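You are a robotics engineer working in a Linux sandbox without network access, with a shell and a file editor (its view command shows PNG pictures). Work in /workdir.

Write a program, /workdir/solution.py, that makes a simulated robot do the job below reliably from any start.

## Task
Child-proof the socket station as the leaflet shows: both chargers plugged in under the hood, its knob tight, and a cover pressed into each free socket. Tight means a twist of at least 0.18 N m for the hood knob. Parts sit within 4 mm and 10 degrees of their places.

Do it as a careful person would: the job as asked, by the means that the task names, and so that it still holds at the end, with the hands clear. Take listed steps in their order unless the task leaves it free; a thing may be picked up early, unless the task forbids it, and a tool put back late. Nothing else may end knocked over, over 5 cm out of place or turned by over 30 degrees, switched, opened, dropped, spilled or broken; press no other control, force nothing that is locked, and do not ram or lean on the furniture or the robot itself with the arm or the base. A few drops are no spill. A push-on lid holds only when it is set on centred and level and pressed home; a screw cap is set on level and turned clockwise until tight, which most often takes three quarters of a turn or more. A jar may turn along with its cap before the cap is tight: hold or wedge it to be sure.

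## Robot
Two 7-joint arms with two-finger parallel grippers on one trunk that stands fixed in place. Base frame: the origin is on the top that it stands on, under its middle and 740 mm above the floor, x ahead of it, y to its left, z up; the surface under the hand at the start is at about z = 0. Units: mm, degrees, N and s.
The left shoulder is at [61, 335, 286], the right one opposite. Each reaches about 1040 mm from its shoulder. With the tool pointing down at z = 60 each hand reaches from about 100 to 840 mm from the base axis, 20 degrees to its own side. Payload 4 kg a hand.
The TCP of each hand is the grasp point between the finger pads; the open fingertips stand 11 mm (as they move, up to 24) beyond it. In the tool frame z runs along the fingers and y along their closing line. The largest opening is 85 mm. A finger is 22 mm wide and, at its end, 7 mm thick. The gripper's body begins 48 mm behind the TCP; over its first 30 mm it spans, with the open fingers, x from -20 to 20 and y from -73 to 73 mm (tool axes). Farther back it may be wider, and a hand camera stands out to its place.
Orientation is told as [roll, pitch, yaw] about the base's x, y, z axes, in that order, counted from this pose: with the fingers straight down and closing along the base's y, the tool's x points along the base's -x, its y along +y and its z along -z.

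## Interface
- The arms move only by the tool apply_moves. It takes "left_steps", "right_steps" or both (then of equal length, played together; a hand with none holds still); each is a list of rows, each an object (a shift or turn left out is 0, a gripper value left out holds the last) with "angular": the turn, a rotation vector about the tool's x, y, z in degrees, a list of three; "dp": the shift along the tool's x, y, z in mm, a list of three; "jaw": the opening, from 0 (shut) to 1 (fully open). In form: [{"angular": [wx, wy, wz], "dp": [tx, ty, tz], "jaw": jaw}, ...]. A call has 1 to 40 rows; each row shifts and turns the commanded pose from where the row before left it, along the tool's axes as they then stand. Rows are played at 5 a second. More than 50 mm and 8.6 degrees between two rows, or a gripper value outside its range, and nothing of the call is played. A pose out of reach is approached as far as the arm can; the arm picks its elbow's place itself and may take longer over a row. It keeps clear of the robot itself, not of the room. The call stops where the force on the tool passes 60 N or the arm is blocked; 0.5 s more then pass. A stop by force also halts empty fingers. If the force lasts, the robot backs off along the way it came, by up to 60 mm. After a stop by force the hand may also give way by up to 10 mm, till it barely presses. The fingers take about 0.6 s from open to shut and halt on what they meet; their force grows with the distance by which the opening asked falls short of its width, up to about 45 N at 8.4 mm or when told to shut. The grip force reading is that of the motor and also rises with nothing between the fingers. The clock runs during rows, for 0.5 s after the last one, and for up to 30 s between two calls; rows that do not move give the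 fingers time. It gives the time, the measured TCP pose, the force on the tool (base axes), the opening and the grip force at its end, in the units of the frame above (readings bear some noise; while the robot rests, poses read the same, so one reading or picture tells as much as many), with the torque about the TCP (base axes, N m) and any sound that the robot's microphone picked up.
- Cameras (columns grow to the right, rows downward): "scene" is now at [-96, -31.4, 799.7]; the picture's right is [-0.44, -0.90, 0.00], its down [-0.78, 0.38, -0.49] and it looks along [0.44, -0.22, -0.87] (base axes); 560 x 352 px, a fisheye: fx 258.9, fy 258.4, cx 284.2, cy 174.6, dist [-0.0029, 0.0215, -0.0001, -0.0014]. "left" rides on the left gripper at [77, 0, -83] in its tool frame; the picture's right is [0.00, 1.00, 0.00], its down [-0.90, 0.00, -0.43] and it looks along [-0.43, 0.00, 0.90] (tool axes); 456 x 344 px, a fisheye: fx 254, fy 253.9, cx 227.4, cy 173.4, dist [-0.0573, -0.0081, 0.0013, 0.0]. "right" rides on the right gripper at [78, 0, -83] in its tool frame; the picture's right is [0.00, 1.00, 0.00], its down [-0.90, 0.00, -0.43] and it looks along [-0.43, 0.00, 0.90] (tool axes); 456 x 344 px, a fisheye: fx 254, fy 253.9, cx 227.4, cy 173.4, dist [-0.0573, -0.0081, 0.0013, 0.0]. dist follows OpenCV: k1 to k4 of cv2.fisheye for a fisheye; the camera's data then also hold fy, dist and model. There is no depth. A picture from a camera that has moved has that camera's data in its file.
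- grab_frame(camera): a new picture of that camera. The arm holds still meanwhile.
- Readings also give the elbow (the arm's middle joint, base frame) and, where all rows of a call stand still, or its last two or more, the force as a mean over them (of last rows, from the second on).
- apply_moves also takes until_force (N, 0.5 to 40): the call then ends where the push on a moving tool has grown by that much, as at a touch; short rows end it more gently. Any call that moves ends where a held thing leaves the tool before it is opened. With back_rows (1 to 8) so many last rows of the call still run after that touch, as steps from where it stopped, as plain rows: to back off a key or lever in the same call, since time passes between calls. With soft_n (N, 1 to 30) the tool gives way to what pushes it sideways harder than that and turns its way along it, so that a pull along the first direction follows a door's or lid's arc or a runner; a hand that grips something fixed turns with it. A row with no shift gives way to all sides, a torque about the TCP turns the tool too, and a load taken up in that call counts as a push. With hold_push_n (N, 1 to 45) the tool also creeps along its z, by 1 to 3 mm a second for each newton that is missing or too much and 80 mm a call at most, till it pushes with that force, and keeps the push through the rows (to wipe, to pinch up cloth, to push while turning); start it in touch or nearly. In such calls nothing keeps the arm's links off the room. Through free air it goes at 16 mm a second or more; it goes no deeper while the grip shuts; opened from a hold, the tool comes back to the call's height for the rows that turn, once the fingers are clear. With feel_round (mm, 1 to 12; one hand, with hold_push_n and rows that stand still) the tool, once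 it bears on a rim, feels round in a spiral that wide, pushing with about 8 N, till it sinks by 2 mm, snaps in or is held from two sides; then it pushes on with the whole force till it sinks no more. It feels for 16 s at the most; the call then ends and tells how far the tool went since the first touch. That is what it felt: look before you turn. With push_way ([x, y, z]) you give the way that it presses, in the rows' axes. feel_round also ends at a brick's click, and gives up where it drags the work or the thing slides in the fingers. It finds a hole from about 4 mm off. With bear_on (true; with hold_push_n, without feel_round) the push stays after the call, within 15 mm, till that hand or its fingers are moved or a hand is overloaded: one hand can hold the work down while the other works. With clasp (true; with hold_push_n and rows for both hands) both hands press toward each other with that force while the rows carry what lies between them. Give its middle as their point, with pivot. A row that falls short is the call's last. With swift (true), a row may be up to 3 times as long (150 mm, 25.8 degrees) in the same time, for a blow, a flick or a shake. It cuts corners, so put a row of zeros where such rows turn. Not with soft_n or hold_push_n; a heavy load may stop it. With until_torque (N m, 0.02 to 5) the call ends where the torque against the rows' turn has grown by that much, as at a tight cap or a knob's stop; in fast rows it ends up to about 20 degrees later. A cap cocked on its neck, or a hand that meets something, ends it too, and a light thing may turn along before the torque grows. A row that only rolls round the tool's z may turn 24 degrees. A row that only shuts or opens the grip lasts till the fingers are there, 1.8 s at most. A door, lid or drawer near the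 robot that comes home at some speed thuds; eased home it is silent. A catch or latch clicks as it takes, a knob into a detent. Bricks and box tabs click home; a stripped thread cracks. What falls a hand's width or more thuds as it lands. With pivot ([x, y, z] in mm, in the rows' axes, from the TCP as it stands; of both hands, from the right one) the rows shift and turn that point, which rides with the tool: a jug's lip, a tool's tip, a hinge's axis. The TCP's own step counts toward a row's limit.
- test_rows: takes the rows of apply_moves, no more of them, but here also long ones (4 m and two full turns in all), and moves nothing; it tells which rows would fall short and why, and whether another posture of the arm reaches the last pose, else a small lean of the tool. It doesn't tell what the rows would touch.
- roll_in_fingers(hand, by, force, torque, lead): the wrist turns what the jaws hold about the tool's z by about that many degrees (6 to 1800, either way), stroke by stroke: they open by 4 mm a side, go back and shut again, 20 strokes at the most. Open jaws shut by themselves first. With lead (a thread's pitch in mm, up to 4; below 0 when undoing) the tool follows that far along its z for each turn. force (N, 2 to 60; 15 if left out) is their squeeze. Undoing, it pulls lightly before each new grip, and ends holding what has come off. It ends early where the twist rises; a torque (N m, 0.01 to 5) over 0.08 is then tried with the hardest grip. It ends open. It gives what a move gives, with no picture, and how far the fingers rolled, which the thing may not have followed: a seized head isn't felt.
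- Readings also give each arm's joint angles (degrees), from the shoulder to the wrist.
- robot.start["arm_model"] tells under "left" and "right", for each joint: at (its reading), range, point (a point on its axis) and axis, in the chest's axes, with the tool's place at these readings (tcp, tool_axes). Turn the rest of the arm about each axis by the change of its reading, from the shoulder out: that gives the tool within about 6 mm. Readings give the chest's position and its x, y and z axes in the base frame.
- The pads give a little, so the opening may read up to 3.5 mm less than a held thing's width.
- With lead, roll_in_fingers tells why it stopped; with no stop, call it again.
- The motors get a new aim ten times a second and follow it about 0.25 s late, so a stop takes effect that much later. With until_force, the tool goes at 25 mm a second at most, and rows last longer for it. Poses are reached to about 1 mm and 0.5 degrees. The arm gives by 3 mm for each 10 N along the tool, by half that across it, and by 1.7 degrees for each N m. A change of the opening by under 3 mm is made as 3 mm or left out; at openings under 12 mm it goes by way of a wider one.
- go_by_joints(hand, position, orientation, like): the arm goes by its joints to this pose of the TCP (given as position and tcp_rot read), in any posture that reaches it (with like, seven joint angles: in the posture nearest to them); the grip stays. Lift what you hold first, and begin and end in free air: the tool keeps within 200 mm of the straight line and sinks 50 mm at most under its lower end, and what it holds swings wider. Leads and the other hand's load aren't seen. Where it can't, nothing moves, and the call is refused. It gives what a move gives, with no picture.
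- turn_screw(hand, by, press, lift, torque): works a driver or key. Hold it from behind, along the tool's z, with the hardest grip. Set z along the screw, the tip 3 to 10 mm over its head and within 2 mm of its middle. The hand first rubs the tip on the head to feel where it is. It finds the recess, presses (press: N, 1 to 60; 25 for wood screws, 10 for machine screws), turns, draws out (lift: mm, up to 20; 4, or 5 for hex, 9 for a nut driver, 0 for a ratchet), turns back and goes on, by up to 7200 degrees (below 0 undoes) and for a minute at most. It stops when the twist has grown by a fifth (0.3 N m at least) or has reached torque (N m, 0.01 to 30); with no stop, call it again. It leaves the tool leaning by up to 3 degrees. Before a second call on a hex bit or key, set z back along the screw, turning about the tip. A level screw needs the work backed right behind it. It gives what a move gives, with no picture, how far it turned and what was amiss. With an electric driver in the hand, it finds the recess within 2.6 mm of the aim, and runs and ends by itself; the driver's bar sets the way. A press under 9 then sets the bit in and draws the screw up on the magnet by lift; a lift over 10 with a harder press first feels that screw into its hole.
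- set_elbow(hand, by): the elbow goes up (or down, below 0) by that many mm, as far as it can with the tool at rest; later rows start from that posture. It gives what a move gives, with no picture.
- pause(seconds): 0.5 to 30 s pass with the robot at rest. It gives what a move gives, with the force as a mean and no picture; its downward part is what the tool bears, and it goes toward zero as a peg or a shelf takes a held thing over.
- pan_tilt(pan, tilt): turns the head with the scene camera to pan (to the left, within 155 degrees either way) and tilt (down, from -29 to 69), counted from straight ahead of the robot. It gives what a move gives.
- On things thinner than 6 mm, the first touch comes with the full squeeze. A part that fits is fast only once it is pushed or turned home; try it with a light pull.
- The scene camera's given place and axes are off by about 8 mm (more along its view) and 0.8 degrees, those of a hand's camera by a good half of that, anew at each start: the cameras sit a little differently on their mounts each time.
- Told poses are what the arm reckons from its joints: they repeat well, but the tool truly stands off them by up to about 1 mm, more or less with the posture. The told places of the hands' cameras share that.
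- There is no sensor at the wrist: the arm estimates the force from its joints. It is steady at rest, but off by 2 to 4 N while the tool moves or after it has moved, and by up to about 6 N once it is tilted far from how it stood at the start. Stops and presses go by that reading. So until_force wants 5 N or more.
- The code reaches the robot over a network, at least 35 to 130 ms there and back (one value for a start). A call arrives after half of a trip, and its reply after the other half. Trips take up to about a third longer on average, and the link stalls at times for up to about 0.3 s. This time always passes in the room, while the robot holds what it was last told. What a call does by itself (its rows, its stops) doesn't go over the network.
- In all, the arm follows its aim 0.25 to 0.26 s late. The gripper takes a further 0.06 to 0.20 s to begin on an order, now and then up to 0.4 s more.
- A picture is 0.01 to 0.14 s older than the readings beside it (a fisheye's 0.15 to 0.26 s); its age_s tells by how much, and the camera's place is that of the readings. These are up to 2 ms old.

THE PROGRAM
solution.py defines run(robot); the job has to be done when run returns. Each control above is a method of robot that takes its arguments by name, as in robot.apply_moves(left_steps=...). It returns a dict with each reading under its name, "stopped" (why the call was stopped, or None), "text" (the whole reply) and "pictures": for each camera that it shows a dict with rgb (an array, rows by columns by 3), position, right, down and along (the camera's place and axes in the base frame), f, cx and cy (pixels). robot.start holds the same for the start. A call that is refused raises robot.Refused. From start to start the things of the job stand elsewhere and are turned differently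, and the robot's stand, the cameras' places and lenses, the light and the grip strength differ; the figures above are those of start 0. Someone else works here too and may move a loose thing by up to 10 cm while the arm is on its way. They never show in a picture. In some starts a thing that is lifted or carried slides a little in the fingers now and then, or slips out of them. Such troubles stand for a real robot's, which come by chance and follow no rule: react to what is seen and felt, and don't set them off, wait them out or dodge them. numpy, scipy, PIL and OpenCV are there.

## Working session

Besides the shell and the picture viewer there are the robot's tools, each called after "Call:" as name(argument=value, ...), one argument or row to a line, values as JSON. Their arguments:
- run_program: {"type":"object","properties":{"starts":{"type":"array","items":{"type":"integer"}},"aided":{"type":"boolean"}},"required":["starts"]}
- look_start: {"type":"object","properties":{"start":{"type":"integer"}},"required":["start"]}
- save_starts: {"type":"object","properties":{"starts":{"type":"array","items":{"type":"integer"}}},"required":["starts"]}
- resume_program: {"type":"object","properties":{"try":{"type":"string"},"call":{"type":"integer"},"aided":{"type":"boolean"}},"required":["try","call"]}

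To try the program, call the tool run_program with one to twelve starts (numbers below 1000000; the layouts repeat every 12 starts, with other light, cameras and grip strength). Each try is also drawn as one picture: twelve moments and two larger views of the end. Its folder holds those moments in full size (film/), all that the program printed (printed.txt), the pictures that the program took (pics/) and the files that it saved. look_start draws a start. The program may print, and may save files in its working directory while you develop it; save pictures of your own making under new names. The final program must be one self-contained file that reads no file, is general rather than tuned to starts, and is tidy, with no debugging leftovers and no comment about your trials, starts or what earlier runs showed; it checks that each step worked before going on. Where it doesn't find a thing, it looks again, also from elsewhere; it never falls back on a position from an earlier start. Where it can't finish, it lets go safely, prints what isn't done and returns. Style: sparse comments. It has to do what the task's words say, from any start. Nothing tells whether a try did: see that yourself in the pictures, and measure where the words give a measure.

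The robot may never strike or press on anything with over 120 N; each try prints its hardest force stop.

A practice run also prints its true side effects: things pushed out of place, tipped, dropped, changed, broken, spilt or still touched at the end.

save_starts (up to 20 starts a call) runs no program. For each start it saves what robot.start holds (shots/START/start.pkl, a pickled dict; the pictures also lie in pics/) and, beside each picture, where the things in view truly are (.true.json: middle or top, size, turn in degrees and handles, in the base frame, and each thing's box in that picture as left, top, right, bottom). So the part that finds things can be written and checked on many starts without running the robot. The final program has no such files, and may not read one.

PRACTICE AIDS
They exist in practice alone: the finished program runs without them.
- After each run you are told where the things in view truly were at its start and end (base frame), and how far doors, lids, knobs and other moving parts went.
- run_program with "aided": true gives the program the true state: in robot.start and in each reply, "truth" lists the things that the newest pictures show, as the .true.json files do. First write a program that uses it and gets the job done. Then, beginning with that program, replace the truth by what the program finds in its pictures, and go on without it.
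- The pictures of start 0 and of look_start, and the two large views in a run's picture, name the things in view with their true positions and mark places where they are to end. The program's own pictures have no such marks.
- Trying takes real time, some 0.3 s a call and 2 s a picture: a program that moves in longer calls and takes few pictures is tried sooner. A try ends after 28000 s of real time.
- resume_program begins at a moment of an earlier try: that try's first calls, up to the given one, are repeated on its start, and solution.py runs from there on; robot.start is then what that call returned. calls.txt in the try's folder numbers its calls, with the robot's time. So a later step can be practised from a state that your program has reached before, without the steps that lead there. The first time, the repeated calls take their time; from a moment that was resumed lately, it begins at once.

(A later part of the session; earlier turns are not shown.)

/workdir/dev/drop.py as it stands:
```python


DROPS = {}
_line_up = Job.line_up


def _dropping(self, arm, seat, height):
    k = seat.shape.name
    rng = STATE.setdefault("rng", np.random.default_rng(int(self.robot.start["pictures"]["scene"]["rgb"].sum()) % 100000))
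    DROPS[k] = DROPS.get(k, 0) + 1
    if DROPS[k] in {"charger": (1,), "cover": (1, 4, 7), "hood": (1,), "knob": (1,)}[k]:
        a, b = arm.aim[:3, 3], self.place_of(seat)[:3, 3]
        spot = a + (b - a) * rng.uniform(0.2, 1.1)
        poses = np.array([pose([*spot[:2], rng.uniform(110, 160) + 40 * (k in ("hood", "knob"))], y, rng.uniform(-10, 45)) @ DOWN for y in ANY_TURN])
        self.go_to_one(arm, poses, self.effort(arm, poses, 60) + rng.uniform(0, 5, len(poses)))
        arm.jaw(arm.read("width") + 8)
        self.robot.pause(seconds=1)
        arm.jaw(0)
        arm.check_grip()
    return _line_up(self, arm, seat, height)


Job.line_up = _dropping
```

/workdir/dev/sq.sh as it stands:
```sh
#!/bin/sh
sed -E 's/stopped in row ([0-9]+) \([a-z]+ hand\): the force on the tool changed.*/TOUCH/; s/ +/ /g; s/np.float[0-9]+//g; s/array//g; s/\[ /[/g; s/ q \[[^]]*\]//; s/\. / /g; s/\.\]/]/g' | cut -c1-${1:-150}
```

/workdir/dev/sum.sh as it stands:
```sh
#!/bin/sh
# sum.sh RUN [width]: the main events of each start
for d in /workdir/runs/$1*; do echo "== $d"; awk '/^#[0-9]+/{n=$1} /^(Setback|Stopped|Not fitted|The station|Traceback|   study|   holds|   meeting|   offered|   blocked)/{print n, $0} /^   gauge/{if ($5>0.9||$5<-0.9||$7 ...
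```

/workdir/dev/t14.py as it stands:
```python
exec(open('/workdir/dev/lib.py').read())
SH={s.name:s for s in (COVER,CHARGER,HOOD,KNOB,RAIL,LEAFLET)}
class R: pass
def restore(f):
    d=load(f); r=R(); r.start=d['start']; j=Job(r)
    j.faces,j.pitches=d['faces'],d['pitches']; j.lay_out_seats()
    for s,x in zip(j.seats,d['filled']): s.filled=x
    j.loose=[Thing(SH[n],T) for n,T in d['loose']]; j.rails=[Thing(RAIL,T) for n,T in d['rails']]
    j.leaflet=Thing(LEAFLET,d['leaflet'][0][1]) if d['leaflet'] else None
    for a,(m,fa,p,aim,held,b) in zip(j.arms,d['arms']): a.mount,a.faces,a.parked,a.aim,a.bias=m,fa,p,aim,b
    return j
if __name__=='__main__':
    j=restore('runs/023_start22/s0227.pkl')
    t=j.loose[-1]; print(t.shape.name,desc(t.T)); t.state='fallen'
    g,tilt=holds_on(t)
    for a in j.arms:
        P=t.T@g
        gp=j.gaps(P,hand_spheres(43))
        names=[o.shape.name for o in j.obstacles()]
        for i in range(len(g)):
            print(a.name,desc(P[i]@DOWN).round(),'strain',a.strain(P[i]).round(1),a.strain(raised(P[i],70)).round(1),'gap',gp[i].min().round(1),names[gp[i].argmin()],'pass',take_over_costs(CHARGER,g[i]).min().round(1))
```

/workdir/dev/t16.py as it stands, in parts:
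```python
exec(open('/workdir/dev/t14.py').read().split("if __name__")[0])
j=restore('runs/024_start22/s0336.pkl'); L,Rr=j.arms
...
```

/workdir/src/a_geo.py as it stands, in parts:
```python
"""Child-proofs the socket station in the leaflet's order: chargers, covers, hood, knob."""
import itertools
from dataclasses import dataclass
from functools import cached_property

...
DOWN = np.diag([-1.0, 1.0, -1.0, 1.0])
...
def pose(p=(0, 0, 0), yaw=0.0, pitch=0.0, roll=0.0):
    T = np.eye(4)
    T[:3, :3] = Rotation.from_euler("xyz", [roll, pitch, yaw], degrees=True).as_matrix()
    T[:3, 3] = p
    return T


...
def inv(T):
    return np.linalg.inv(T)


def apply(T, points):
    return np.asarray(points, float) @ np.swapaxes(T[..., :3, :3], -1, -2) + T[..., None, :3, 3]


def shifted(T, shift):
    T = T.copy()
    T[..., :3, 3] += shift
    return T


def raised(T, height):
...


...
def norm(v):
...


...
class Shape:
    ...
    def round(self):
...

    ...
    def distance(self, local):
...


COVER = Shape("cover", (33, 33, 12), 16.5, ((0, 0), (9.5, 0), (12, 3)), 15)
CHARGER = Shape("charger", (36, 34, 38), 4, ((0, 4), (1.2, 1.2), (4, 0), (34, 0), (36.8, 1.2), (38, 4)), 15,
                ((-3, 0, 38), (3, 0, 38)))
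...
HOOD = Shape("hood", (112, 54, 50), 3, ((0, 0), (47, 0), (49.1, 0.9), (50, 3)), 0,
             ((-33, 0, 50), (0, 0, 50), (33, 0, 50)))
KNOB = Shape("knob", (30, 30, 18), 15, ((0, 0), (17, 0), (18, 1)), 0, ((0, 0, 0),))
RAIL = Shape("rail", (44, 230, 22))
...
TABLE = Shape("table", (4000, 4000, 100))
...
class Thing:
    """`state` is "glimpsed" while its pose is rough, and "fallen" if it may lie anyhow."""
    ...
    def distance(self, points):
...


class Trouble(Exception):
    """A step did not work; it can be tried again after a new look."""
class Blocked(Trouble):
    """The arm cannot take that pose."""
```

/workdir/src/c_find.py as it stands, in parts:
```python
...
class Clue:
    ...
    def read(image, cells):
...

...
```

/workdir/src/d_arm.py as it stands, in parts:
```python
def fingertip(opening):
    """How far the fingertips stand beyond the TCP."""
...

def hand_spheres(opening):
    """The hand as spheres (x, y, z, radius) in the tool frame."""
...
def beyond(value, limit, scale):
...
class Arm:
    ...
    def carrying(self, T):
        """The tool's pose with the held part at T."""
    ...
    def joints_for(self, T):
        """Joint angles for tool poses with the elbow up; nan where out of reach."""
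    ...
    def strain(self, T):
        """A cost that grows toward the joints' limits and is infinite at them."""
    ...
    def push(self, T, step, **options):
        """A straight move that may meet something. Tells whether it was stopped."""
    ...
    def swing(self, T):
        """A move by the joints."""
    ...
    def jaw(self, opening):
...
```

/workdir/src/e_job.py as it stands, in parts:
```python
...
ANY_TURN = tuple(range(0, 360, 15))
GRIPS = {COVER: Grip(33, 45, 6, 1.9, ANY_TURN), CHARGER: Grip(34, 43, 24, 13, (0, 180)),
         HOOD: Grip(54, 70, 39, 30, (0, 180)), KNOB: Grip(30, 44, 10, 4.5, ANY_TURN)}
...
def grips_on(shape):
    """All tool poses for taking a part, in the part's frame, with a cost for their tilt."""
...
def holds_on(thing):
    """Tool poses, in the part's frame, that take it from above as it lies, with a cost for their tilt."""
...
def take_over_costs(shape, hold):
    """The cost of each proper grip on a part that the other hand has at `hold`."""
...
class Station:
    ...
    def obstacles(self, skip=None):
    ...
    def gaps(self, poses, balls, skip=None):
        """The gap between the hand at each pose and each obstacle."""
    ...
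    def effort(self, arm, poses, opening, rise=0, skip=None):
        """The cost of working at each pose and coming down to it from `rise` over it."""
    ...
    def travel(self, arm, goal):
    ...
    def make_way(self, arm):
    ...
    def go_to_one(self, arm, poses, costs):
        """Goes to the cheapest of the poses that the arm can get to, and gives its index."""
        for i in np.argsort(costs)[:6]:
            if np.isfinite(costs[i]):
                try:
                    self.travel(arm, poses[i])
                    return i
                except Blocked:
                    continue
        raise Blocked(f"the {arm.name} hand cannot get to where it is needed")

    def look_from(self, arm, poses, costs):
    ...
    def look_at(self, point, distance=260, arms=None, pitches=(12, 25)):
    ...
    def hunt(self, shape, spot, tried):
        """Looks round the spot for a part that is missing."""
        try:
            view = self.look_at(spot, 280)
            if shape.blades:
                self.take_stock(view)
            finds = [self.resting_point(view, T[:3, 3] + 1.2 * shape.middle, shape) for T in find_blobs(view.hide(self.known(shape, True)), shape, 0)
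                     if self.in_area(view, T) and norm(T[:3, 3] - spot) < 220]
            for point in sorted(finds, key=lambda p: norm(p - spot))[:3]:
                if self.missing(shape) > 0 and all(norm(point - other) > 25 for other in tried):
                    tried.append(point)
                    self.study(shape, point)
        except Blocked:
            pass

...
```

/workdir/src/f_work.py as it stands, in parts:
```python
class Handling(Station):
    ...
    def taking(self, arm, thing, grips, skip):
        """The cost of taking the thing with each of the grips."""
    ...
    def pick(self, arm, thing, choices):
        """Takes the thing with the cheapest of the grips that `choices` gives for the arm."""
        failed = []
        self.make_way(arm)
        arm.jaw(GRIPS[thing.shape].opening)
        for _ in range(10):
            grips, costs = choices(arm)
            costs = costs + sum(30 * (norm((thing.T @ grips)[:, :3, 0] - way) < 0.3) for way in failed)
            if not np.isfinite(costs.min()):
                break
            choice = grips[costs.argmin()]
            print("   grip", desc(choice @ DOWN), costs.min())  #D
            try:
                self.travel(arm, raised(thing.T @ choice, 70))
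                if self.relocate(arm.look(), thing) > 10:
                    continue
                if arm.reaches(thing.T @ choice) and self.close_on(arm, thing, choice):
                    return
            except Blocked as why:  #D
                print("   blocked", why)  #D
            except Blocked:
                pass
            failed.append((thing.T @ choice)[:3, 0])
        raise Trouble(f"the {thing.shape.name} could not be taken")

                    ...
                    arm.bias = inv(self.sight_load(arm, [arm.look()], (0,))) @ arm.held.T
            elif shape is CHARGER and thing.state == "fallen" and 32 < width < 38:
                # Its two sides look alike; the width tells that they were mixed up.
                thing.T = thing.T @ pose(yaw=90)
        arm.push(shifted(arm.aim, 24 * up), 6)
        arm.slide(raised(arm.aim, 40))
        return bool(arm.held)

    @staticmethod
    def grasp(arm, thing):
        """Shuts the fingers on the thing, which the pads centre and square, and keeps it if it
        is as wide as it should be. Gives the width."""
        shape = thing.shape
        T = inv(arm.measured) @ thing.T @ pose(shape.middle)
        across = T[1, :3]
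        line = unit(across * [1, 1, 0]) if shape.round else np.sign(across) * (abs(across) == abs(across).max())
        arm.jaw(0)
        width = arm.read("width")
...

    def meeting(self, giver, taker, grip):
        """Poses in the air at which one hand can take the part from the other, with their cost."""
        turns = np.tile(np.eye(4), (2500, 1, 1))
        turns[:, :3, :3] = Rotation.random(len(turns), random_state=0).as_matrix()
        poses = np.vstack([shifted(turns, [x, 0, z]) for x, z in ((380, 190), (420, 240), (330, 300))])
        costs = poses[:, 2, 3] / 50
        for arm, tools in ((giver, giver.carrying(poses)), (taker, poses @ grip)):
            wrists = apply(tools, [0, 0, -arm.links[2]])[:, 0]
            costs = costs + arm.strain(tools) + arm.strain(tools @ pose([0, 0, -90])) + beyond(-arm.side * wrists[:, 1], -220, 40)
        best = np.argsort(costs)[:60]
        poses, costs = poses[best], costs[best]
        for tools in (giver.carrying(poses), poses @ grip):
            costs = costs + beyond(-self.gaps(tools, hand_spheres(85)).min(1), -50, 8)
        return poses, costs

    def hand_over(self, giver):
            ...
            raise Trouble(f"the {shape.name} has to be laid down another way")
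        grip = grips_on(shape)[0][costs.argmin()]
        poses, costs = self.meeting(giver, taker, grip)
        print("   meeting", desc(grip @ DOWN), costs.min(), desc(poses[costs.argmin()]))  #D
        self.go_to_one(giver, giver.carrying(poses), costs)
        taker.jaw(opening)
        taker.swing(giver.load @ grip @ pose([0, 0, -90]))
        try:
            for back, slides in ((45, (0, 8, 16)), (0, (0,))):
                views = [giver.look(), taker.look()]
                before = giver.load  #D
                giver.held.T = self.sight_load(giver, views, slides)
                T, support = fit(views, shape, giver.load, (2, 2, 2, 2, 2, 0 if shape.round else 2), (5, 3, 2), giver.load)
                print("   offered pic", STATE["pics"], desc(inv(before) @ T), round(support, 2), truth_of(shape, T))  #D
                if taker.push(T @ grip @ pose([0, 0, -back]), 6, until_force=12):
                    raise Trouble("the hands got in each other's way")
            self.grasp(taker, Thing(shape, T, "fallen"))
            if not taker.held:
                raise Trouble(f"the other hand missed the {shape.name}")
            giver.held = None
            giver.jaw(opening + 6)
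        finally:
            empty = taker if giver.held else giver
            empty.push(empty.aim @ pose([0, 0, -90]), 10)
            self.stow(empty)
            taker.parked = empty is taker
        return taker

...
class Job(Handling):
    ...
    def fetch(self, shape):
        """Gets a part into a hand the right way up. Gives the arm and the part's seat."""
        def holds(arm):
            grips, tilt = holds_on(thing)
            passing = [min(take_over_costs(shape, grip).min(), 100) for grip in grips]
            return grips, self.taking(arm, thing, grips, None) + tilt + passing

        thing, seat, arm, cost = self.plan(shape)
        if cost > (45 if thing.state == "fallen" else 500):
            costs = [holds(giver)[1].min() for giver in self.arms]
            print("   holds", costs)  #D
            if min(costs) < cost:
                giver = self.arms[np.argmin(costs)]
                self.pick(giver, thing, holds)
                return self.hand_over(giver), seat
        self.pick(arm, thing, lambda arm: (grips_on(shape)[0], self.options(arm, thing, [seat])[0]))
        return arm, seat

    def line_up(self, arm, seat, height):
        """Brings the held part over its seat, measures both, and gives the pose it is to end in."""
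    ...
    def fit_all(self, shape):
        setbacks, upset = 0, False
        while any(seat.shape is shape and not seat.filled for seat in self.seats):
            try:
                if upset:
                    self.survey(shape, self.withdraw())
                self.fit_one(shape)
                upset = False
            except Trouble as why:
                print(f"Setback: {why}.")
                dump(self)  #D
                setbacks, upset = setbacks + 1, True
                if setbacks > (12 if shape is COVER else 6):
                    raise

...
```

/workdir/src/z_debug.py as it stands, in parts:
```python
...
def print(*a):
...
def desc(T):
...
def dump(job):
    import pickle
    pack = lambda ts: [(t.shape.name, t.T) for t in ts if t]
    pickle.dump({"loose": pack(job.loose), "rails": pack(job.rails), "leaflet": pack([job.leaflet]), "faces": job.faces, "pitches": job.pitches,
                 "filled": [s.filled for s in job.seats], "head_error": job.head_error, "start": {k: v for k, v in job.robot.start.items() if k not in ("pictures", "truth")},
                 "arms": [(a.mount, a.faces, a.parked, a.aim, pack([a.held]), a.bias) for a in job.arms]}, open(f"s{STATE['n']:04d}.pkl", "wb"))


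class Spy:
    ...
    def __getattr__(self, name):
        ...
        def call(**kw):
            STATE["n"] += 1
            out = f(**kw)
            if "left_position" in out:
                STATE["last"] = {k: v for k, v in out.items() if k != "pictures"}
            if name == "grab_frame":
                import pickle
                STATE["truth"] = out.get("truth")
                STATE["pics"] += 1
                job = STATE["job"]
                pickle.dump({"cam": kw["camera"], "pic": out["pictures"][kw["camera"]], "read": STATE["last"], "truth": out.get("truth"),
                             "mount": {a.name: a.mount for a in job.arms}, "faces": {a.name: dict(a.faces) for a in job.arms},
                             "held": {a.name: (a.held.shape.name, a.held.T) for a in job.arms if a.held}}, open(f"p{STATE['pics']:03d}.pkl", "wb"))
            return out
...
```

```bash
cd /workdir && python3 - <<'EOF'
p='src/f_work.py'; s=open(p).read()
a=s.index('    def meeting(self'); b=s.index('        try:\n            for back, slides')
s=s[:a]+'''    def meetings(self, giver, taker, grip):
        """Poses in the air at which one hand can take the part from the other, with their cost."""
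        turns = np.tile(np.eye(4), (2500, 1, 1))
        turns[:, :3, :3] = Rotation.random(len(turns), random_state=0).as_matrix()
        poses = np.vstack([shifted(turns, [x, 0, z]) for x, z in ((380, 190), (420, 240), (330, 300))])
        costs = poses[:, 2, 3] / 50
        for arm, tools in ((giver, giver.carrying(poses)), (taker, poses @ grip)):
            wrists = apply(tools, [0, 0, -arm.links[2]])[:, 0]
            costs = costs + arm.strain(tools) + arm.strain(tools @ pose([0, 0, -90]))
            costs = costs + beyond(-arm.side * wrists[:, 1], -220, 40) + beyond(-wrists[:, 2], -230, 20)
        best = np.argsort(costs)[:40]
        poses, costs = poses[best], costs[best]
        for tools in (giver.carrying(poses), poses @ grip):
            costs = costs + beyond(-self.gaps(tools, hand_spheres(85)).min(1), -50, 8)
        return poses, costs

    def meet(self, giver, taker):
        """Brings both hands together in the air, and gives the grip that the taker is to have."""
        shape = giver.held.shape
        passing = take_over_costs(shape, inv(giver.held.T))
        best = np.argsort(passing)[:6]
        grips = grips_on(shape)[0][best]
        poses, costs = map(np.array, zip(*[self.meetings(giver, taker, grip) for grip in grips]))
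        costs = (costs + passing[best, None]).ravel()
        taker.jaw(GRIPS[shape].opening)
        for _ in range(5):
            i = self.go_to_one(giver, giver.carrying(np.vstack(poses)), costs)
            grip, costs[i] = grips[i // poses.shape[1]], np.inf
            print("   meeting", desc(grip @ DOWN), costs.min(), passing[best[i // poses.shape[1]]], desc(giver.load))  #D
            with suppress(Blocked):
                taker.swing(giver.load @ grip @ pose([0, 0, -90]))
                return grip
        raise Blocked("the hands cannot meet")

    def hand_over(self, giver):
        """Passes the part to the other hand, which takes it the right way up."""
        taker, shape = self.arms[giver is self.arms[0]], giver.held.shape
        grip = self.meet(giver, taker)
'''+s[b:]
s=s.replace("giver.jaw(opening + 6)","giver.jaw(GRIPS[shape].opening + 6)")
s=s.replace('''    @staticmethod
    def let_go(arm):''','''    def nudge(self, thing):
        """Pushes a part that cannot be gripped, with the shut fingers, to where it has more room."""
        reach = norm(thing.shape.size[:2]) / 2 + 14
        ways = np.array([pose(thing.centre, turn) for turn in ANY_TURN for _ in range(4)])
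        hands = np.array([pose([0, 0, fingertip(0) - 2], spin) @ DOWN for _ in ANY_TURN for spin in (0, 90, 180, 270)])
        starts, middles, ends = (ways @ pose([x, 0, 0]) @ hands for x in (-reach, 0, 25))
        landing = apply(ways, [reach + 10, 0, 0])[:, 0]
        room = np.min([t.distance(landing) for t in self.obstacles(thing) if t.shape is not TABLE], 0)
        costs = [self.effort(arm, starts, 0, 60) + self.effort(arm, middles, 0, 0, thing)
                 + self.effort(arm, ends, 0, 60, thing) + beyond(-room, -50, 8) for arm in self.arms]
        arm, costs = min(zip(self.arms, costs), key=lambda option: option[1].min())
        self.make_way(arm)
        arm.jaw(0)
        i = self.go_to_one(arm, raised(starts, 60), costs)
        print("   nudge", desc(starts[i] @ DOWN), ends[i][:3, 3], costs[i])  #D
        if not arm.push(starts[i], 5, until_force=8):
            arm.push(ends[i], 4, until_force=10)

    @staticmethod
    def let_go(arm):''')
s=s.replace('''            if min(costs) < cost:
                giver = self.arms[np.argmin(costs)]
                self.pick(giver, thing, holds)
                return self.hand_over(giver), seat
''','''            if min(costs) < cost:
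                giver = self.arms[np.argmin(costs)]
                self.pick(giver, thing, holds)
                return self.hand_over(giver), seat
            if cost > 500:
                self.nudge(thing)
                raise Trouble(f"the {shape.name} lay where it could not be gripped")
''')
s=s.replace('''            except Blocked as why:  #D
                print("   blocked", why)  #D
            except Blocked:
                pass
''','')
s=s.replace('''            try:
                self.travel(arm, raised(thing.T @ choice, 70))''','''            with suppress(Blocked):
                self.travel(arm, raised(thing.T @ choice, 70))''')
s=s.replace("if setbacks > (12 if shape is COVER else 6):","if setbacks > (24 if shape is COVER else 12):")
open(p,'w').write(s)
p='src/a_geo.py'; s=open(p).read()
s=s.replace("import itertools\n","import itertools\nfrom contextlib import suppress\n")
open(p,'w').write(s)
p='src/e_job.py'; s=open(p).read()
s=s.replace('''                try:
                    self.travel(arm, poses[i])
                    return i
                except Blocked:
                    continue
''','''                with suppress(Blocked):
                    self.travel(arm, poses[i])
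                    return i
''')
s=s.replace('''        try:
            view = self.look_at(spot, 280)''','''        with suppress(Blocked):
            view = self.look_at(spot, 280)''').replace('''        except Blocked:
            pass
''','')
open(p,'w').write(s)
p='src/z_debug.py'; s=open(p).read()
s=s.replace('''            out = f(**kw)
''','''            try:
                out = f(**kw)
            except self._r.Refused as why:
                print("   blocked", why, kw if name == "go_by_joints" else name)
                raise
''')
s=s.replace("pack = lambda ts: [(t.shape.name, t.T) for t in ts if t]","pack = lambda ts: [(t.shape.name, t.T, t.state) for t in ts if t]")
open(p,'w').write(s)
p='dev/t14.py'; s=open(p).read()
s=s.replace("[Thing(SH[n],T) for n,T in d['loose']]","[Thing(SH[n],*T) for n,*T in d['loose']]").replace("[Thing(RAIL,T) for n,T in d['rails']]","[Thing(RAIL,*T) for n,*T in d['rails']]")
open(p,'w').write(s)
EOF
sed -i 's/|   blocked)/|   blocked|   nudge)/' dev/sum.sh
cat > dev/t17.py <<'EOF'
exec(open('/workdir/dev/t14.py').read().split("if __name__")[0])
import time
j=restore('runs/024_start22/s1089.pkl'); t=j.loose[-1]; t.state='fallen'
g,tilt=holds_on(t); names=[o.shape.name for o in j.obstacles()]
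P=t.T@g; gp=j.gaps(P,hand_spheres(45))
for i in range(len(g)):
    if abs(P[i][2,1])<.4 and tilt[i]==0: print(desc(P[i]@DOWN).round(),gp[i].min().round(1),names[gp[i].argmin()])
class Stop(Exception): pass
def g2(arm,poses,costs): i=costs.argmin(); print(arm.name,desc(poses[i]@DOWN).round(),np.sort(costs)[:5]); raise Stop
j.go_to_one=g2; j.make_way=lambda a:0
for a in j.arms: a.jaw=lambda x:0
try: j.nudge(t)
except Stop: pass
for shape in (COVER,CHARGER,HOOD,KNOB):
  for att in ((0,180),(90,0),(0,90),(50,0),(130,0)):
    th=Thing(shape,pose([280,-60,0],20,*att),'fallen'); th.T[2,3]-=apply(th.T,np.vstack([shape.corners,*shape.prongs]))[:,2].min()
    g,tilt=holds_on(th); ps=[min(take_over_costs(shape,x).min(),100) for x in g]
    j.loose=[th]
    c=j.taking(j.arms[0],th,g,None)+tilt+ps
    j.arms[0].held=Thing(shape,inv(g[c.argmin()]),'fallen')
    print(shape.name,att,'hold',c.min().round(1),end=' meet '); t0=time.time()
    try: j.meet(*j.arms)
    except Stop: pass
EOF
python3 dev/t17.py
```

```text
[ 304. -326.   34.   19.    0.   20.] -7.0 rail
[ 302. -321.   35.    4.    0.   20.] -4.9 rail
[ 301. -317.   35.  -11.    0.   19.] -4.1 rail
[ 304. -326.   34.  -19.    0. -160.] -7.0 rail
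[ 302. -321.   35.   -4.    0. -160.] -4.9 rail
[ 301. -317.   35.   11.    0. -161.] -4.1 rail
left [ 338. -310.   98.    0.    0. -165.] [10.99 10.99 11.19 11.19 11.19]
cover (0, 180) hold 7.1 meet left [ 331.   13.  304.   62.  -51. -160.] [10.03 10.1  11.13 11.24 11.24]
cover (90, 0) hold 11.6 meet left [337.  16. 310.  44.  73. 115.] [114.35 114.35 114.67 114.75 115.08]
cover (0, 90) hold 11.6 meet left [380.  20. 193. -99.  49. -17.] [30.25 30.25 30.88 31.   31.  ]
cover (50, 0) hold 19.8 meet left [420.  20. 247. -71.  10. -14.] [131.55 131.56 131.81 131.81 132.33]
cover (130, 0) hold 5.3 meet left [330.   9. 311.  24.  46. 126.] [18.4  18.4  18.42 18.51 18.51]
charger (0, 180) hold 4.5 meet left [ 330.    0.  300.   68.  -38. -169.] [10.99 11.72 11.72 11.91 11.91]
charger (90, 0) hold 103.5 meet left [ 320.   23.  308. -107.   41.  -22.] [inf inf inf inf inf]
charger (0, 90) hold 17.3 meet left [371.  22. 203. -99.  49. -17.] [33.24 33.24 33.78 33.98 34.53]
charger (50, 0) hold 103.5 meet left [368.  31. 198. -88.  30.  -0.] [inf inf inf inf inf]
charger (130, 0) hold 103.5 meet left [339.   6. 312. 101.  60. 176.] [inf inf inf inf inf]
hood (0, 180) hold 1.0 meet left [358. -17. 318.  67.  36. 163.] [8.34 8.45 8.82 9.   9.  ]
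hood (90, 0) hold 0.3 meet left [ 326.   56.  314. -100.  -31.   -4.] [86.28 86.62 87.08 87.15 87.25]
hood (0, 90) hold 2.6 meet left [404.  28. 224.  97.  23. 178.] [11.29 11.29 11.73 11.74 11.78]
hood (50, 0) hold 1.9 meet left [ 380.   56.  210.   64.  -32. -162.] [140.36 140.9  141.39 141.47 141.77]
hood (130, 0) hold 1.0 meet left [357.  26. 334. 101.  60. 176.] [29.03 29.03 29.59 29.59 29.59]
knob (0, 180) hold 3.6 meet left [330.  10. 298. 119. -64. 152.] [11.69 11.69 12.08 12.4  12.49]
knob (90, 0) hold 12.8 meet left [337.  16. 313.  44.  73. 115.] [116.54 116.54 116.66 116.66 117.02]
knob (0, 90) hold 12.8 meet left [378.  21. 195. -99.  49. -17.] [32.02 32.02 32.85 32.85 32.88]
knob (50, 0) hold 21.2 meet left [417.  21. 248. -71.  10. -14.] [132.65 132.68 132.74 132.74 133.38]
knob (130, 0) hold 5.1 meet left [334.  10. 308.  59.  53. 145.] [19.44 19.57 19.57 19.6  19.66]
```

```bash
cd /workdir && cat > dev/t18.py <<'EOF'
exec(open('/workdir/dev/t14.py').read().split("if __name__")[0])
import time
j=restore('runs/024_start22/s1089.pkl')
L,Rr=j.arms
for shape,att in ((COVER,(90,0)),(COVER,(0,90)),(COVER,(50,0)),(HOOD,(90,0))):
    th=Thing(shape,pose([280,-60,0],20,*att),'fallen'); th.T[2,3]-=apply(th.T,np.vstack([shape.corners,*shape.prongs]))[:,2].min()
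    g,tilt=holds_on(th); ps=[min(take_over_costs(shape,x).min(),100) for x in g]
    j.loose=[th]
    c=j.taking(L,th,g,None)+tilt+ps
    for k in np.argsort(c)[:5]:
      for gv,tk in ((L,Rr),(Rr,L))[:1]:
        gv.held=Thing(shape,inv(g[k]),'fallen')
        passing=take_over_costs(shape,g[k]); best=np.argsort(passing)[:6]; out=[]
        t0=time.time()
        for b in best:
            grip=grips_on(shape)[0][b]; P,C=j.meetings(gv,tk,grip); i=C.argmin(); out.append((C[i],passing[b],P[i],grip))
        C,ps_,P,grip=min(out,key=lambda o:o[0]+o[1])
        A,B=gv.carrying(P),P@grip
        print(shape.name,att,c[k].round(),'pass',ps_.round(),'meet',C.round(),gv.joints_for(A).round(),tk.joints_for(B).round(),apply(A,[0,0,-310])[0].round(),apply(B,[0,0,-310])[0].round(),round(time.time()-t0,1))
EOF
python3 dev/t18.py | dev/sq.sh 200
```

```text
cover (90, 0) 12.0 pass 9.0 meet 105.0 [4 32 -0 118 -71 87 139] [38 12 -0 92 -17 73 -52] [439 302 373] [371 -86 621] 4.6
cover (90, 0) 12.0 pass 9.0 meet 103.0 [1 45 -0 129 -81 97 18] [70 15 -0 91 26 77 -87] [393 322 273] [201 57 604] 3.0
cover (90, 0) 14.0 pass 10.0 meet 74.0 [2 40 -0 124 -78 93 141] [30 18 -0 89 -27 81 -41] [415 316 306] [433 -117 597] 3.4
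cover (90, 0) 15.0 pass 10.0 meet 131.0 [3 37 -0 111 -73 78 50] [82 45 -0 103 70 87 13] [478 306 351] [120 130 313] 3.2
cover (90, 0) 15.0 pass 10.0 meet 74.0 [1 35 -0 130 -81 89 9] [63 -2 -0 113 22 46 -82] [381 323 324] [188 -81 592] 3.3
cover (0, 90) 12.0 pass 9.0 meet 21.0 [1 63 -0 117 -81 96 -139] [74 26 -0 109 50 58 66] [433 324 162] [171 62 445] 3.9
cover (0, 90) 19.0 pass 10.0 meet 11.0 [4 42 -0 121 -79 74 137] [18 30 -0 101 -45 67 -1] [434 304 299] [487 -195 440] 3.3
cover (0, 90) 20.0 pass 10.0 meet 11.0 [2 60 -0 111 -76 94 -7] [42 17 -0 106 -7 45 126] [474 314 185] [347 -69 516] 3.3
cover (0, 90) 34.0 pass 29.0 meet 36.0 [2 69 -0 116 -82 102 -118] [84 47 -0 98 58 85 -126] [422 321 122] [112 157 318] 3.6
cover (0, 90) 40.0 pass 9.0 meet 33.0 [1 68 -0 126 -89 100 -138] [67 23 -0 105 36 55 95] [372 325 138] [224 49 482] 3.6
cover (50, 0) 20.0 pass 9.0 meet 123.0 [4 40 -0 106 -69 82 -133] [82 45 -0 103 70 87 13] [506 300 347] [120 130 313] 4.0
cover (50, 0) 20.0 pass 9.0 meet 123.0 [1 37 -0 127 -79 91 23] [79 19 -0 93 37 81 -106] [398 323 316] [144 92 563] 3.8
cover (50, 0) 34.0 pass 28.0 meet 146.0 [-0 48 0 123 -88 88 54] [79 39 -0 98 61 82 -129] [424 331 259] [153 142 384] 3.6
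cover (50, 0) 37.0 pass 9.0 meet 130.0 [1 46 -0 130 -81 98 -137] [84 26 -0 91 44 89 -108] [386 324 265] [110 133 515] 3.6
cover (50, 0) 38.0 pass 9.0 meet 129.0 [5 35 -0 115 -68 91 25] [85 28 -0 92 46 90 -133] [460 298 360] [101 136 503] 3.3
hood (90, 0) 0.0 pass 0.0 meet 86.0 [-5 45 0 132 -76 99 -62] [77 15 -0 91 32 81 -1] [373 359 269] [153 73 605] 3.7
hood (90, 0) 1.0 pass 0.0 meet 88.0 [1 44 -0 95 -60 93 -139] [85 45 -0 102 67 89 -76] [557 318 350] [98 140 319] 3.4
hood (90, 0) 2.0 pass 0.0 meet 86.0 [-5 45 0 132 -76 99 28] [77 15 -0 91 32 81 -1] [373 359 269] [153 73 605] 3.2
hood (90, 0) 3.0 pass 0.0 meet 93.0 [-5 41 0 130 -78 98 -80] [67 14 -0 86 20 81 -3] [385 358 291] [220 51 639] 3.3
hood (90, 0) 3.0 pass 0.0 meet 77.0 [-2 59 0 110 -68 96 -51] [81 30 -0 105 52 69 -26] [482 347 191] [128 99 428] 3.0
```

```bash
cd /workdir && cat > dev/t18.py <<'EOF'
exec(open('/workdir/dev/t14.py').read().split("if __name__")[0])
j=restore('runs/024_start22/s1089.pkl')
L,Rr=j.arms
shape,att=COVER,(90,0)
th=Thing(shape,pose([280,-60,0],20,*att),'fallen'); th.T[2,3]-=apply(th.T,np.vstack([shape.corners,*shape.prongs]))[:,2].min()
g,tilt=holds_on(th); ps=[min(take_over_costs(shape,x).min(),100) for x in g]
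j.loose=[th]
c=j.taking(L,th,g,None)+tilt+ps
k=c.argmin(); L.held=Thing(shape,inv(g[k]),'fallen'); print(desc(g[k]))
passing=take_over_costs(shape,g[k])
for b in np.argsort(passing)[:6]:
    grip=grips_on(shape)[0][b]; P,C=j.meetings(L,Rr,grip); i=C.argmin()
    print(desc(grip@DOWN).round(),passing[b].round(),C[i].round(),'angle',np.degrees(np.arccos(grip[:3,2]@g[k][:3,2])).round())
    for a,T in ((L,L.carrying(P[i])),(Rr,P[i]@grip)):
        print('   ',a.joints_for(T).round(),a.strain(T).round(),a.strain(T@pose([0,0,-90])).round(),apply(T,[0,0,-310])[0].round(),j.gaps(T[None],hand_spheres(85)).min().round())
print(L.links,L.shoulder)
EOF
python3 dev/t18.py | dev/sq.sh 200
```

```text
[-19.1 0 6 180 -90 0 ]
[0 0 25 0 0 -90] 9.0 105.0 angle 90.0
 [4 32 -0 118 -71 87 139] 0.0 0.0 [439 302 373] 175.0
 [38 12 -0 92 -17 73 -52] 0.0 0.0 [371 -86 621] 208.0
[0 0 25 0 0 90] 9.0 105.0 angle 90.0
 [4 32 -0 118 -71 87 139] 0.0 0.0 [439 302 373] 175.0
 [38 12 -0 92 -17 73 128] 0.0 0.0 [371 -86 621] 178.0
[0 0 26 0 6 90] 15.0 105.0 angle 90.0
 [4 32 -0 118 -71 87 139] 0.0 0.0 [439 302 373] 175.0
 [35 15 -0 89 -22 78 133] 0.0 0.0 [401 -95 614] 189.0
[0 0 26 0 -6 -90] 15.0 105.0 angle 90.0
 [4 32 -0 118 -71 87 139] 0.0 0.0 [439 302 373] 175.0
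 [35 15 -0 89 -22 78 -47] 0.0 0.0 [401 -95 614] 196.0
[-0 -0 26 0 6 -90] 15.0 105.0 angle 90.0
 [4 32 -0 118 -71 87 139] 0.0 0.0 [439 302 373] 175.0
 [42 10 -0 94 -11 69 -58] 0.0 0.0 [340 -77 627] 220.0
[-0 -0 26 0 -6 90] 15.0 105.0 angle 90.0
 [4 32 -0 118 -71 87 139] 0.0 0.0 [439 302 373] 175.0
 [42 10 -0 94 -11 69 122] 0.0 0.0 [340 -77 627] 168.0
[420.83 314.44 309.5 ] [60.13 329.98 285.7 ]<sys>:0: UserWarning: Gimbal lock detected. Setting third angle to zero since it is not possible to uniquely determine all angles.
```

```bash
cd /workdir && python3 - <<'EOF'
p='src/a_geo.py'; s=open(p).read()
s=s.replace("return np.asarray(points, float) @ np.swapaxes","return np.atleast_2d(points) @ np.swapaxes")
open(p,'w').write(s)
EOF
grep -n "apply(.*)\[:, 0\]" src/*.py; time python3 dev/t17.py | tail -21 | dev/sq.sh
```

```text
src/e_job.py:386:        sights = unit(apply(poses, HAND_CAMERA)[:, 0] - point)
src/f_work.py:98:            wrists = apply(tools, [0, 0, -arm.links[2]])[:, 0]
src/f_work.py:172:        landing = apply(ways, [reach + 10, 0, 0])[:, 0]
left [266 -330 98 0 0 15] [5.06 5.06 7.13 11.03 11.03]
cover (0, 180) hold 7.1 meet left [420 13 241 86 50 177] [6.33 6.33 6.35 6.36 6.36]
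cover (90, 0) hold 11.6 meet left [386 9 207 29 35 122] [13.11 13.12 13.14 13.17 13.22]
cover (0, 90) hold 11.6 meet left [390 8 205 37 43 101] [13.19 13.2 13.31 13.32 13.4 ]
cover (50, 0) hold 19.8 meet left [385 10 208 19 42 101] [12.58 12.75 12.78 12.96 13.02]
cover (130, 0) hold 5.3 meet left [384 12 197 59 53 145] [4.67 4.71 4.76 5.07 5.07]
charger (0, 180) hold 4.5 meet left [420 0 240 -169 -88 72] [6.37 6.37 6.49 6.49 6.49]
charger (90, 0) hold 103.5 meet left [394 1 213 45 47 110] [inf inf inf inf inf]
charger (0, 90) hold 17.3 meet left [388 2 216 24 43 121] [16.65 16.77 16.85 16.89 16.9 ]
charger (50, 0) hold 103.5 meet left [395 2 221 28 32 91] [inf inf inf inf inf]
charger (130, 0) hold 103.5 meet left [392 -1 200 76 38 143] [inf inf inf inf inf]
hood (0, 180) hold 1.0 meet left [383 -5 240 -92 0 -7] [6.16 6.16 6.29 6.29 6.38]
hood (90, 0) hold 0.3 meet left [403 27 288 -53 -21 -3] [5 5 5.06 5.06 5.56]
hood (0, 90) hold 2.6 meet left [423 4 216 42 -15 -172] [3.87 3.87 3.91 3.91 4.36]
hood (50, 0) hold 1.9 meet left [408 32 233 -28 -32 -89] [7.95 7.95 8.06 9.03 9.03]
hood (130, 0) hold 1.0 meet left [396 -2 238 27 48 122] [3.82 3.84 3.84 3.84 3.84]
knob (0, 180) hold 3.6 meet left [420 10 240 87 -6 -178] [6.37 6.44 6.44 6.54 6.54]
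knob (90, 0) hold 12.8 meet left [392 8 206 45 47 110] [15.06 15.07 15.09 15.11 15.22]
knob (0, 90) hold 12.8 meet left [384 9 209 24 43 121] [15.12 15.17 15.3 15.31 15.32]
knob (50, 0) hold 21.2 meet left [385 8 211 19 42 101] [14.48 14.76 14.78 14.87 14.92]
knob (130, 0) hold 5.1 meet left [384 10 198 59 53 145] [5.39 5.43 5.43 5.74 5.74]
real	0m38.338s
user	0m35.367s
sys	0m3.173s
```

```bash
cd /workdir && cat src/*.py dev/drop.py > solution.py; python3 -c "import ast;ast.parse(open('/workdir/solution.py').read())"
```

```text
(no output)
```

Call:
run_program(
  starts=[22,20,25,27],
  aided=true,
)

```text
start 22: the program ran to its end; ended at 1898 s after 991 calls; force stops 1, the hardest at 60 N; side effects: none; picture: runs/025_start22/film.png
truly, at the start (base frame, mm): charger hood middle [323.0, 338.0, 25.0], turned -73.0 degrees; wall charger middle [315.0, 238.0, 34.0], turned -85.0 degrees; wall charger middle [259.0, 233.0, 34.0], turned -85.0 degrees; socket cover middle [204.0, 229.0, 21.0], turned -85.0 degrees; socket cover middle [148.0, 225.0, 21.0], turned -85.0 degrees; socket cover middle [397.0, -366.0, 21.0], turned -89.0 degrees; socket cover middle [341.0, -367.0, 21.0], turned -89.0 degrees; socket cover middle [285.0, -368.0, 21.0], turned -89.0 degrees; socket cover middle [229.0, -368.0, 21.0], turned -89.0 degrees; hood knob middle [216.0, 321.0, 9.0], turned 176.0 degrees; socket leaflet middle [576.0, -62.0, 133.0], turned -85.0 degrees; plug rail middle [232.0, 231.0, 11.0], turned -85.0 degrees; plug rail middle [313.0, -367.0, 11.0], turned -89.0 degrees
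truly, at the end (base frame, mm): charger hood middle [269.0, 124.0, 59.0], turned -90.0 degrees; wall charger middle [300.0, 123.0, 46.0], turned -180.0 degrees; wall charger middle [240.0, 123.0, 46.0], turned -179.0 degrees; socket cover middle [300.0, -240.0, 33.0], turned 0.0 degrees; socket cover middle [300.0, -180.0, 33.0], turned -180.0 degrees; socket cover middle [240.0, 55.0, 33.0], turned 0.0 degrees; socket cover middle [300.0, 55.0, 33.0], turned -1.0 degrees; socket cover middle [240.0, -180.0, 33.0], turned 0.0 degrees; socket cover middle [240.0, -240.0, 33.0], turned -1.0 degrees; hood knob middle [270.0, 123.0, 93.0], turned -48.0 degrees
Setback: the charger slipped out of the fingers.
Setback: the right hand cannot get to where it is needed.
Setback: the cover slipped out of the fingers.
Setback: the cover lay where it could not be gripped.
Setback: the cover slipped out of the fingers.
Setback: the cover slipped out of the fingers.
Setback: the hood slipped out of the fingers.
Setback: the knob slipped out of the fingers.
The station is child-proofed.

start 20: the program ran to its end; ended at 818 s after 361 calls; force stops 0; side effects: none; picture: runs/025_start20/film.png
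truly, at the start (base frame, mm): charger hood middle [346.0, 322.0, 25.0], turned -98.0 degrees; wall charger middle [329.0, 241.0, 34.0], turned -89.0 degrees; wall charger middle [273.0, 239.0, 34.0], turned -89.0 degrees; socket cover middle [217.0, 238.0, 21.0], turned -89.0 degrees; socket cover middle [161.0, 236.0, 21.0], turned -89.0 degrees; socket cover middle [323.0, -339.0, 21.0], turned -98.0 degrees; socket cover middle [268.0, -331.0, 21.0], turned -98.0 degrees; socket cover middle [212.0, -324.0, 21.0], turned -98.0 degrees; socket cover middle [157.0, -316.0, 21.0], turned -98.0 degrees; hood knob middle [212.0, 340.0, 9.0], turned 164.0 degrees; socket leaflet middle [565.0, -39.0, 133.0], turned -95.0 degrees; plug rail middle [240.0, -327.0, 11.0], turned -98.0 degrees; plug rail middle [245.0, 238.0, 11.0], turned -89.0 degrees
truly, at the end (base frame, mm): charger hood middle [346.0, 322.0, 25.0], turned -98.0 degrees; wall charger middle [319.0, 193.0, 20.0], turned 0.0 degrees; wall charger middle [274.0, 240.0, 34.0], turned -88.0 degrees; socket cover middle [218.0, 238.0, 21.0], turned -88.0 degrees; socket cover middle [162.0, 237.0, 21.0], turned -88.0 degrees; socket cover middle [323.0, -339.0, 21.0], turned -98.0 degrees; socket cover middle [268.0, -331.0, 21.0], turned -98.0 degrees; socket cover middle [212.0, -324.0, 21.0], turned -98.0 degrees; socket cover middle [157.0, -316.0, 21.0], turned -98.0 degrees; hood knob middle [212.0, 340.0, 9.0], turned 164.0 degrees
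Setback: the charger slipped out of the fingers.
Setback: the charger is not where it was.
Setback: the charger is not where it was.
Setback: the charger is not where it was.
Setback: the charger is not where it was.
Setback: the charger is not where it was.
Setback: the charger is not where it was.
Setback: the charger is not where it was.
Setback: the charger is not where it was.
Setback: the charger is not where it was.
Setback: the charger is not where it was.
Setback: the charger is not where it was.
Setback: the charger is not where it was.
Stopped: the charger is not where it was.
Not fitted: charger, cover, charger, cover, cover, cover, cover, cover, hood, knob.

start 25: the program ran to its end; ended at 2023 s after 1004 calls; force stops 0; side effects: none; picture: runs/025_start25/film.png
truly, at the start (base frame, mm): charger hood middle [379.0, 328.0, 25.0], turned -95.0 degrees; wall charger middle [342.0, 212.0, 34.0], turned -96.0 degrees; wall charger middle [287.0, 218.0, 34.0], turned -96.0 degrees; socket cover middle [231.0, 223.0, 21.0], turned -96.0 degrees; socket cover middle [175.0, 229.0, 21.0], turned -96.0 degrees; socket cover middle [358.0, -336.0, 21.0], turned -88.0 degrees; socket cover middle [302.0, -338.0, 21.0], turned -88.0 degrees; socket cover middle [246.0, -340.0, 21.0], turned -88.0 degrees; socket cover middle [191.0, -342.0, 21.0], turned -88.0 degrees; hood knob middle [289.0, 311.0, 9.0], turned 172.0 degrees; socket leaflet middle [561.0, 24.0, 133.0], turned -85.0 degrees; plug rail middle [259.0, 221.0, 11.0], turned -96.0 degrees; plug rail middle [274.0, -339.0, 11.0], turned -88.0 degrees
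truly, at the end (base frame, mm): charger hood middle [379.0, 328.0, 25.0], turned -95.0 degrees; wall charger middle [240.0, 123.0, 46.0], turned -180.0 degrees; wall charger middle [383.0, 149.0, 27.0], turned -132.0 degrees; socket cover middle [233.0, 227.0, 21.0], turned -94.0 degrees; socket cover middle [178.0, 231.0, 21.0], turned -94.0 degrees; socket cover middle [358.0, -336.0, 21.0], turned -88.0 degrees; socket cover middle [302.0, -338.0, 21.0], turned -88.0 degrees; socket cover middle [246.0, -340.0, 21.0], turned -88.0 degrees; socket cover middle [191.0, -342.0, 21.0], turned -88.0 degrees; hood knob middle [289.0, 311.0, 9.0], turned 172.0 degrees; plug rail middle [262.0, 225.0, 11.0], turned -94.0 degrees
Setback: the charger slipped out of the fingers.
Setback: the right hand did not get where it was sent.
Setback: the charger could not be taken.
Setback: the charger lay where it could not be gripped.
Setback: the charger is not where it was.
Setback: the charger is not where it was.
Setback: the left arm was stopped on its way.
Setback: the left arm was stopped on its way.
Setback: the left hand did not get where it was sent.
Setback: the left hand did not get where it was sent.
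Setback: the left hand did not get where it was sent.
Setback: the left hand did not get where it was sent.
Setback: the left hand did not get where it was sent.
Stopped: the left hand did not get where it was sent.
Stopped: the left hand did not get where it was sent.
Not fitted: charger, cover, cover, cover, cover, cover, cover, hood, knob.

start 27: the program ran to its end; ended at 3582 s after 1807 calls; force stops 1, the hardest at 70 N; side effects: none; picture: runs/025_start27/film.png
truly, at the start (base frame, mm): charger hood middle [361.0, 313.0, 25.0], turned -81.0 degrees; wall charger middle [346.0, 235.0, 34.0], turned -92.0 degrees; wall charger middle [290.0, 236.0, 34.0], turned -92.0 degrees; socket cover middle [234.0, 238.0, 21.0], turned -92.0 degrees; socket cover middle [178.0, 239.0, 21.0], turned -92.0 degrees; socket cover middle [363.0, -376.0, 21.0], turned -101.0 degrees; socket cover middle [308.0, -365.0, 21.0], turned -101.0 degrees; socket cover middle [253.0, -355.0, 21.0], turned -101.0 degrees; socket cover middle [198.0, -344.0, 21.0], turned -101.0 degrees; hood knob middle [187.0, 346.0, 9.0], turned 143.0 degrees; socket leaflet middle [558.0, -113.0, 133.0], turned -94.0 degrees; plug rail middle [262.0, 237.0, 11.0], turned -92.0 degrees; plug rail middle [280.0, -360.0, 11.0], turned -101.0 degrees
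truly, at the end (base frame, mm): charger hood middle [270.0, 123.0, 59.0], turned 90.0 degrees; socket cover middle [300.0, 55.0, 33.0], turned 0.0 degrees; socket cover middle [300.0, -240.0, 33.0], turned 180.0 degrees; socket cover middle [240.0, 55.0, 33.0], turned 0.0 degrees; socket cover middle [300.0, -180.0, 33.0], turned 0.0 degrees; socket cover middle [240.0, -240.0, 33.0], turned 1.0 degrees; socket cover middle [240.0, -180.0, 33.0], turned 0.0 degrees; hood knob middle [270.0, 123.0, 93.0], turned -29.0 degrees
Setback: the charger slipped out of the fingers.
Setback: the left arm was stopped on its way.
Setback: no loose charger is in sight.
Setback: the charger lay where it could not be gripped.
Setback: the charger lay where it could not be gripped.
Setback: the charger lay where it could not be gripped.
Setback: the right hand cannot get to where it is needed.
Setback: the cover slipped out of the fingers.
Setback: the cover is not where it was.
Setback: the cover slipped out of the fingers.
Setback: the cover slipped out of the fingers.
Setback: the cover slipped out of the fingers.
Setback: the right hand cannot get to where it is needed.
Setback: the hood slipped out of the fingers.
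Setback: the knob slipped out of the fingers.
The station is child-proofed.
```

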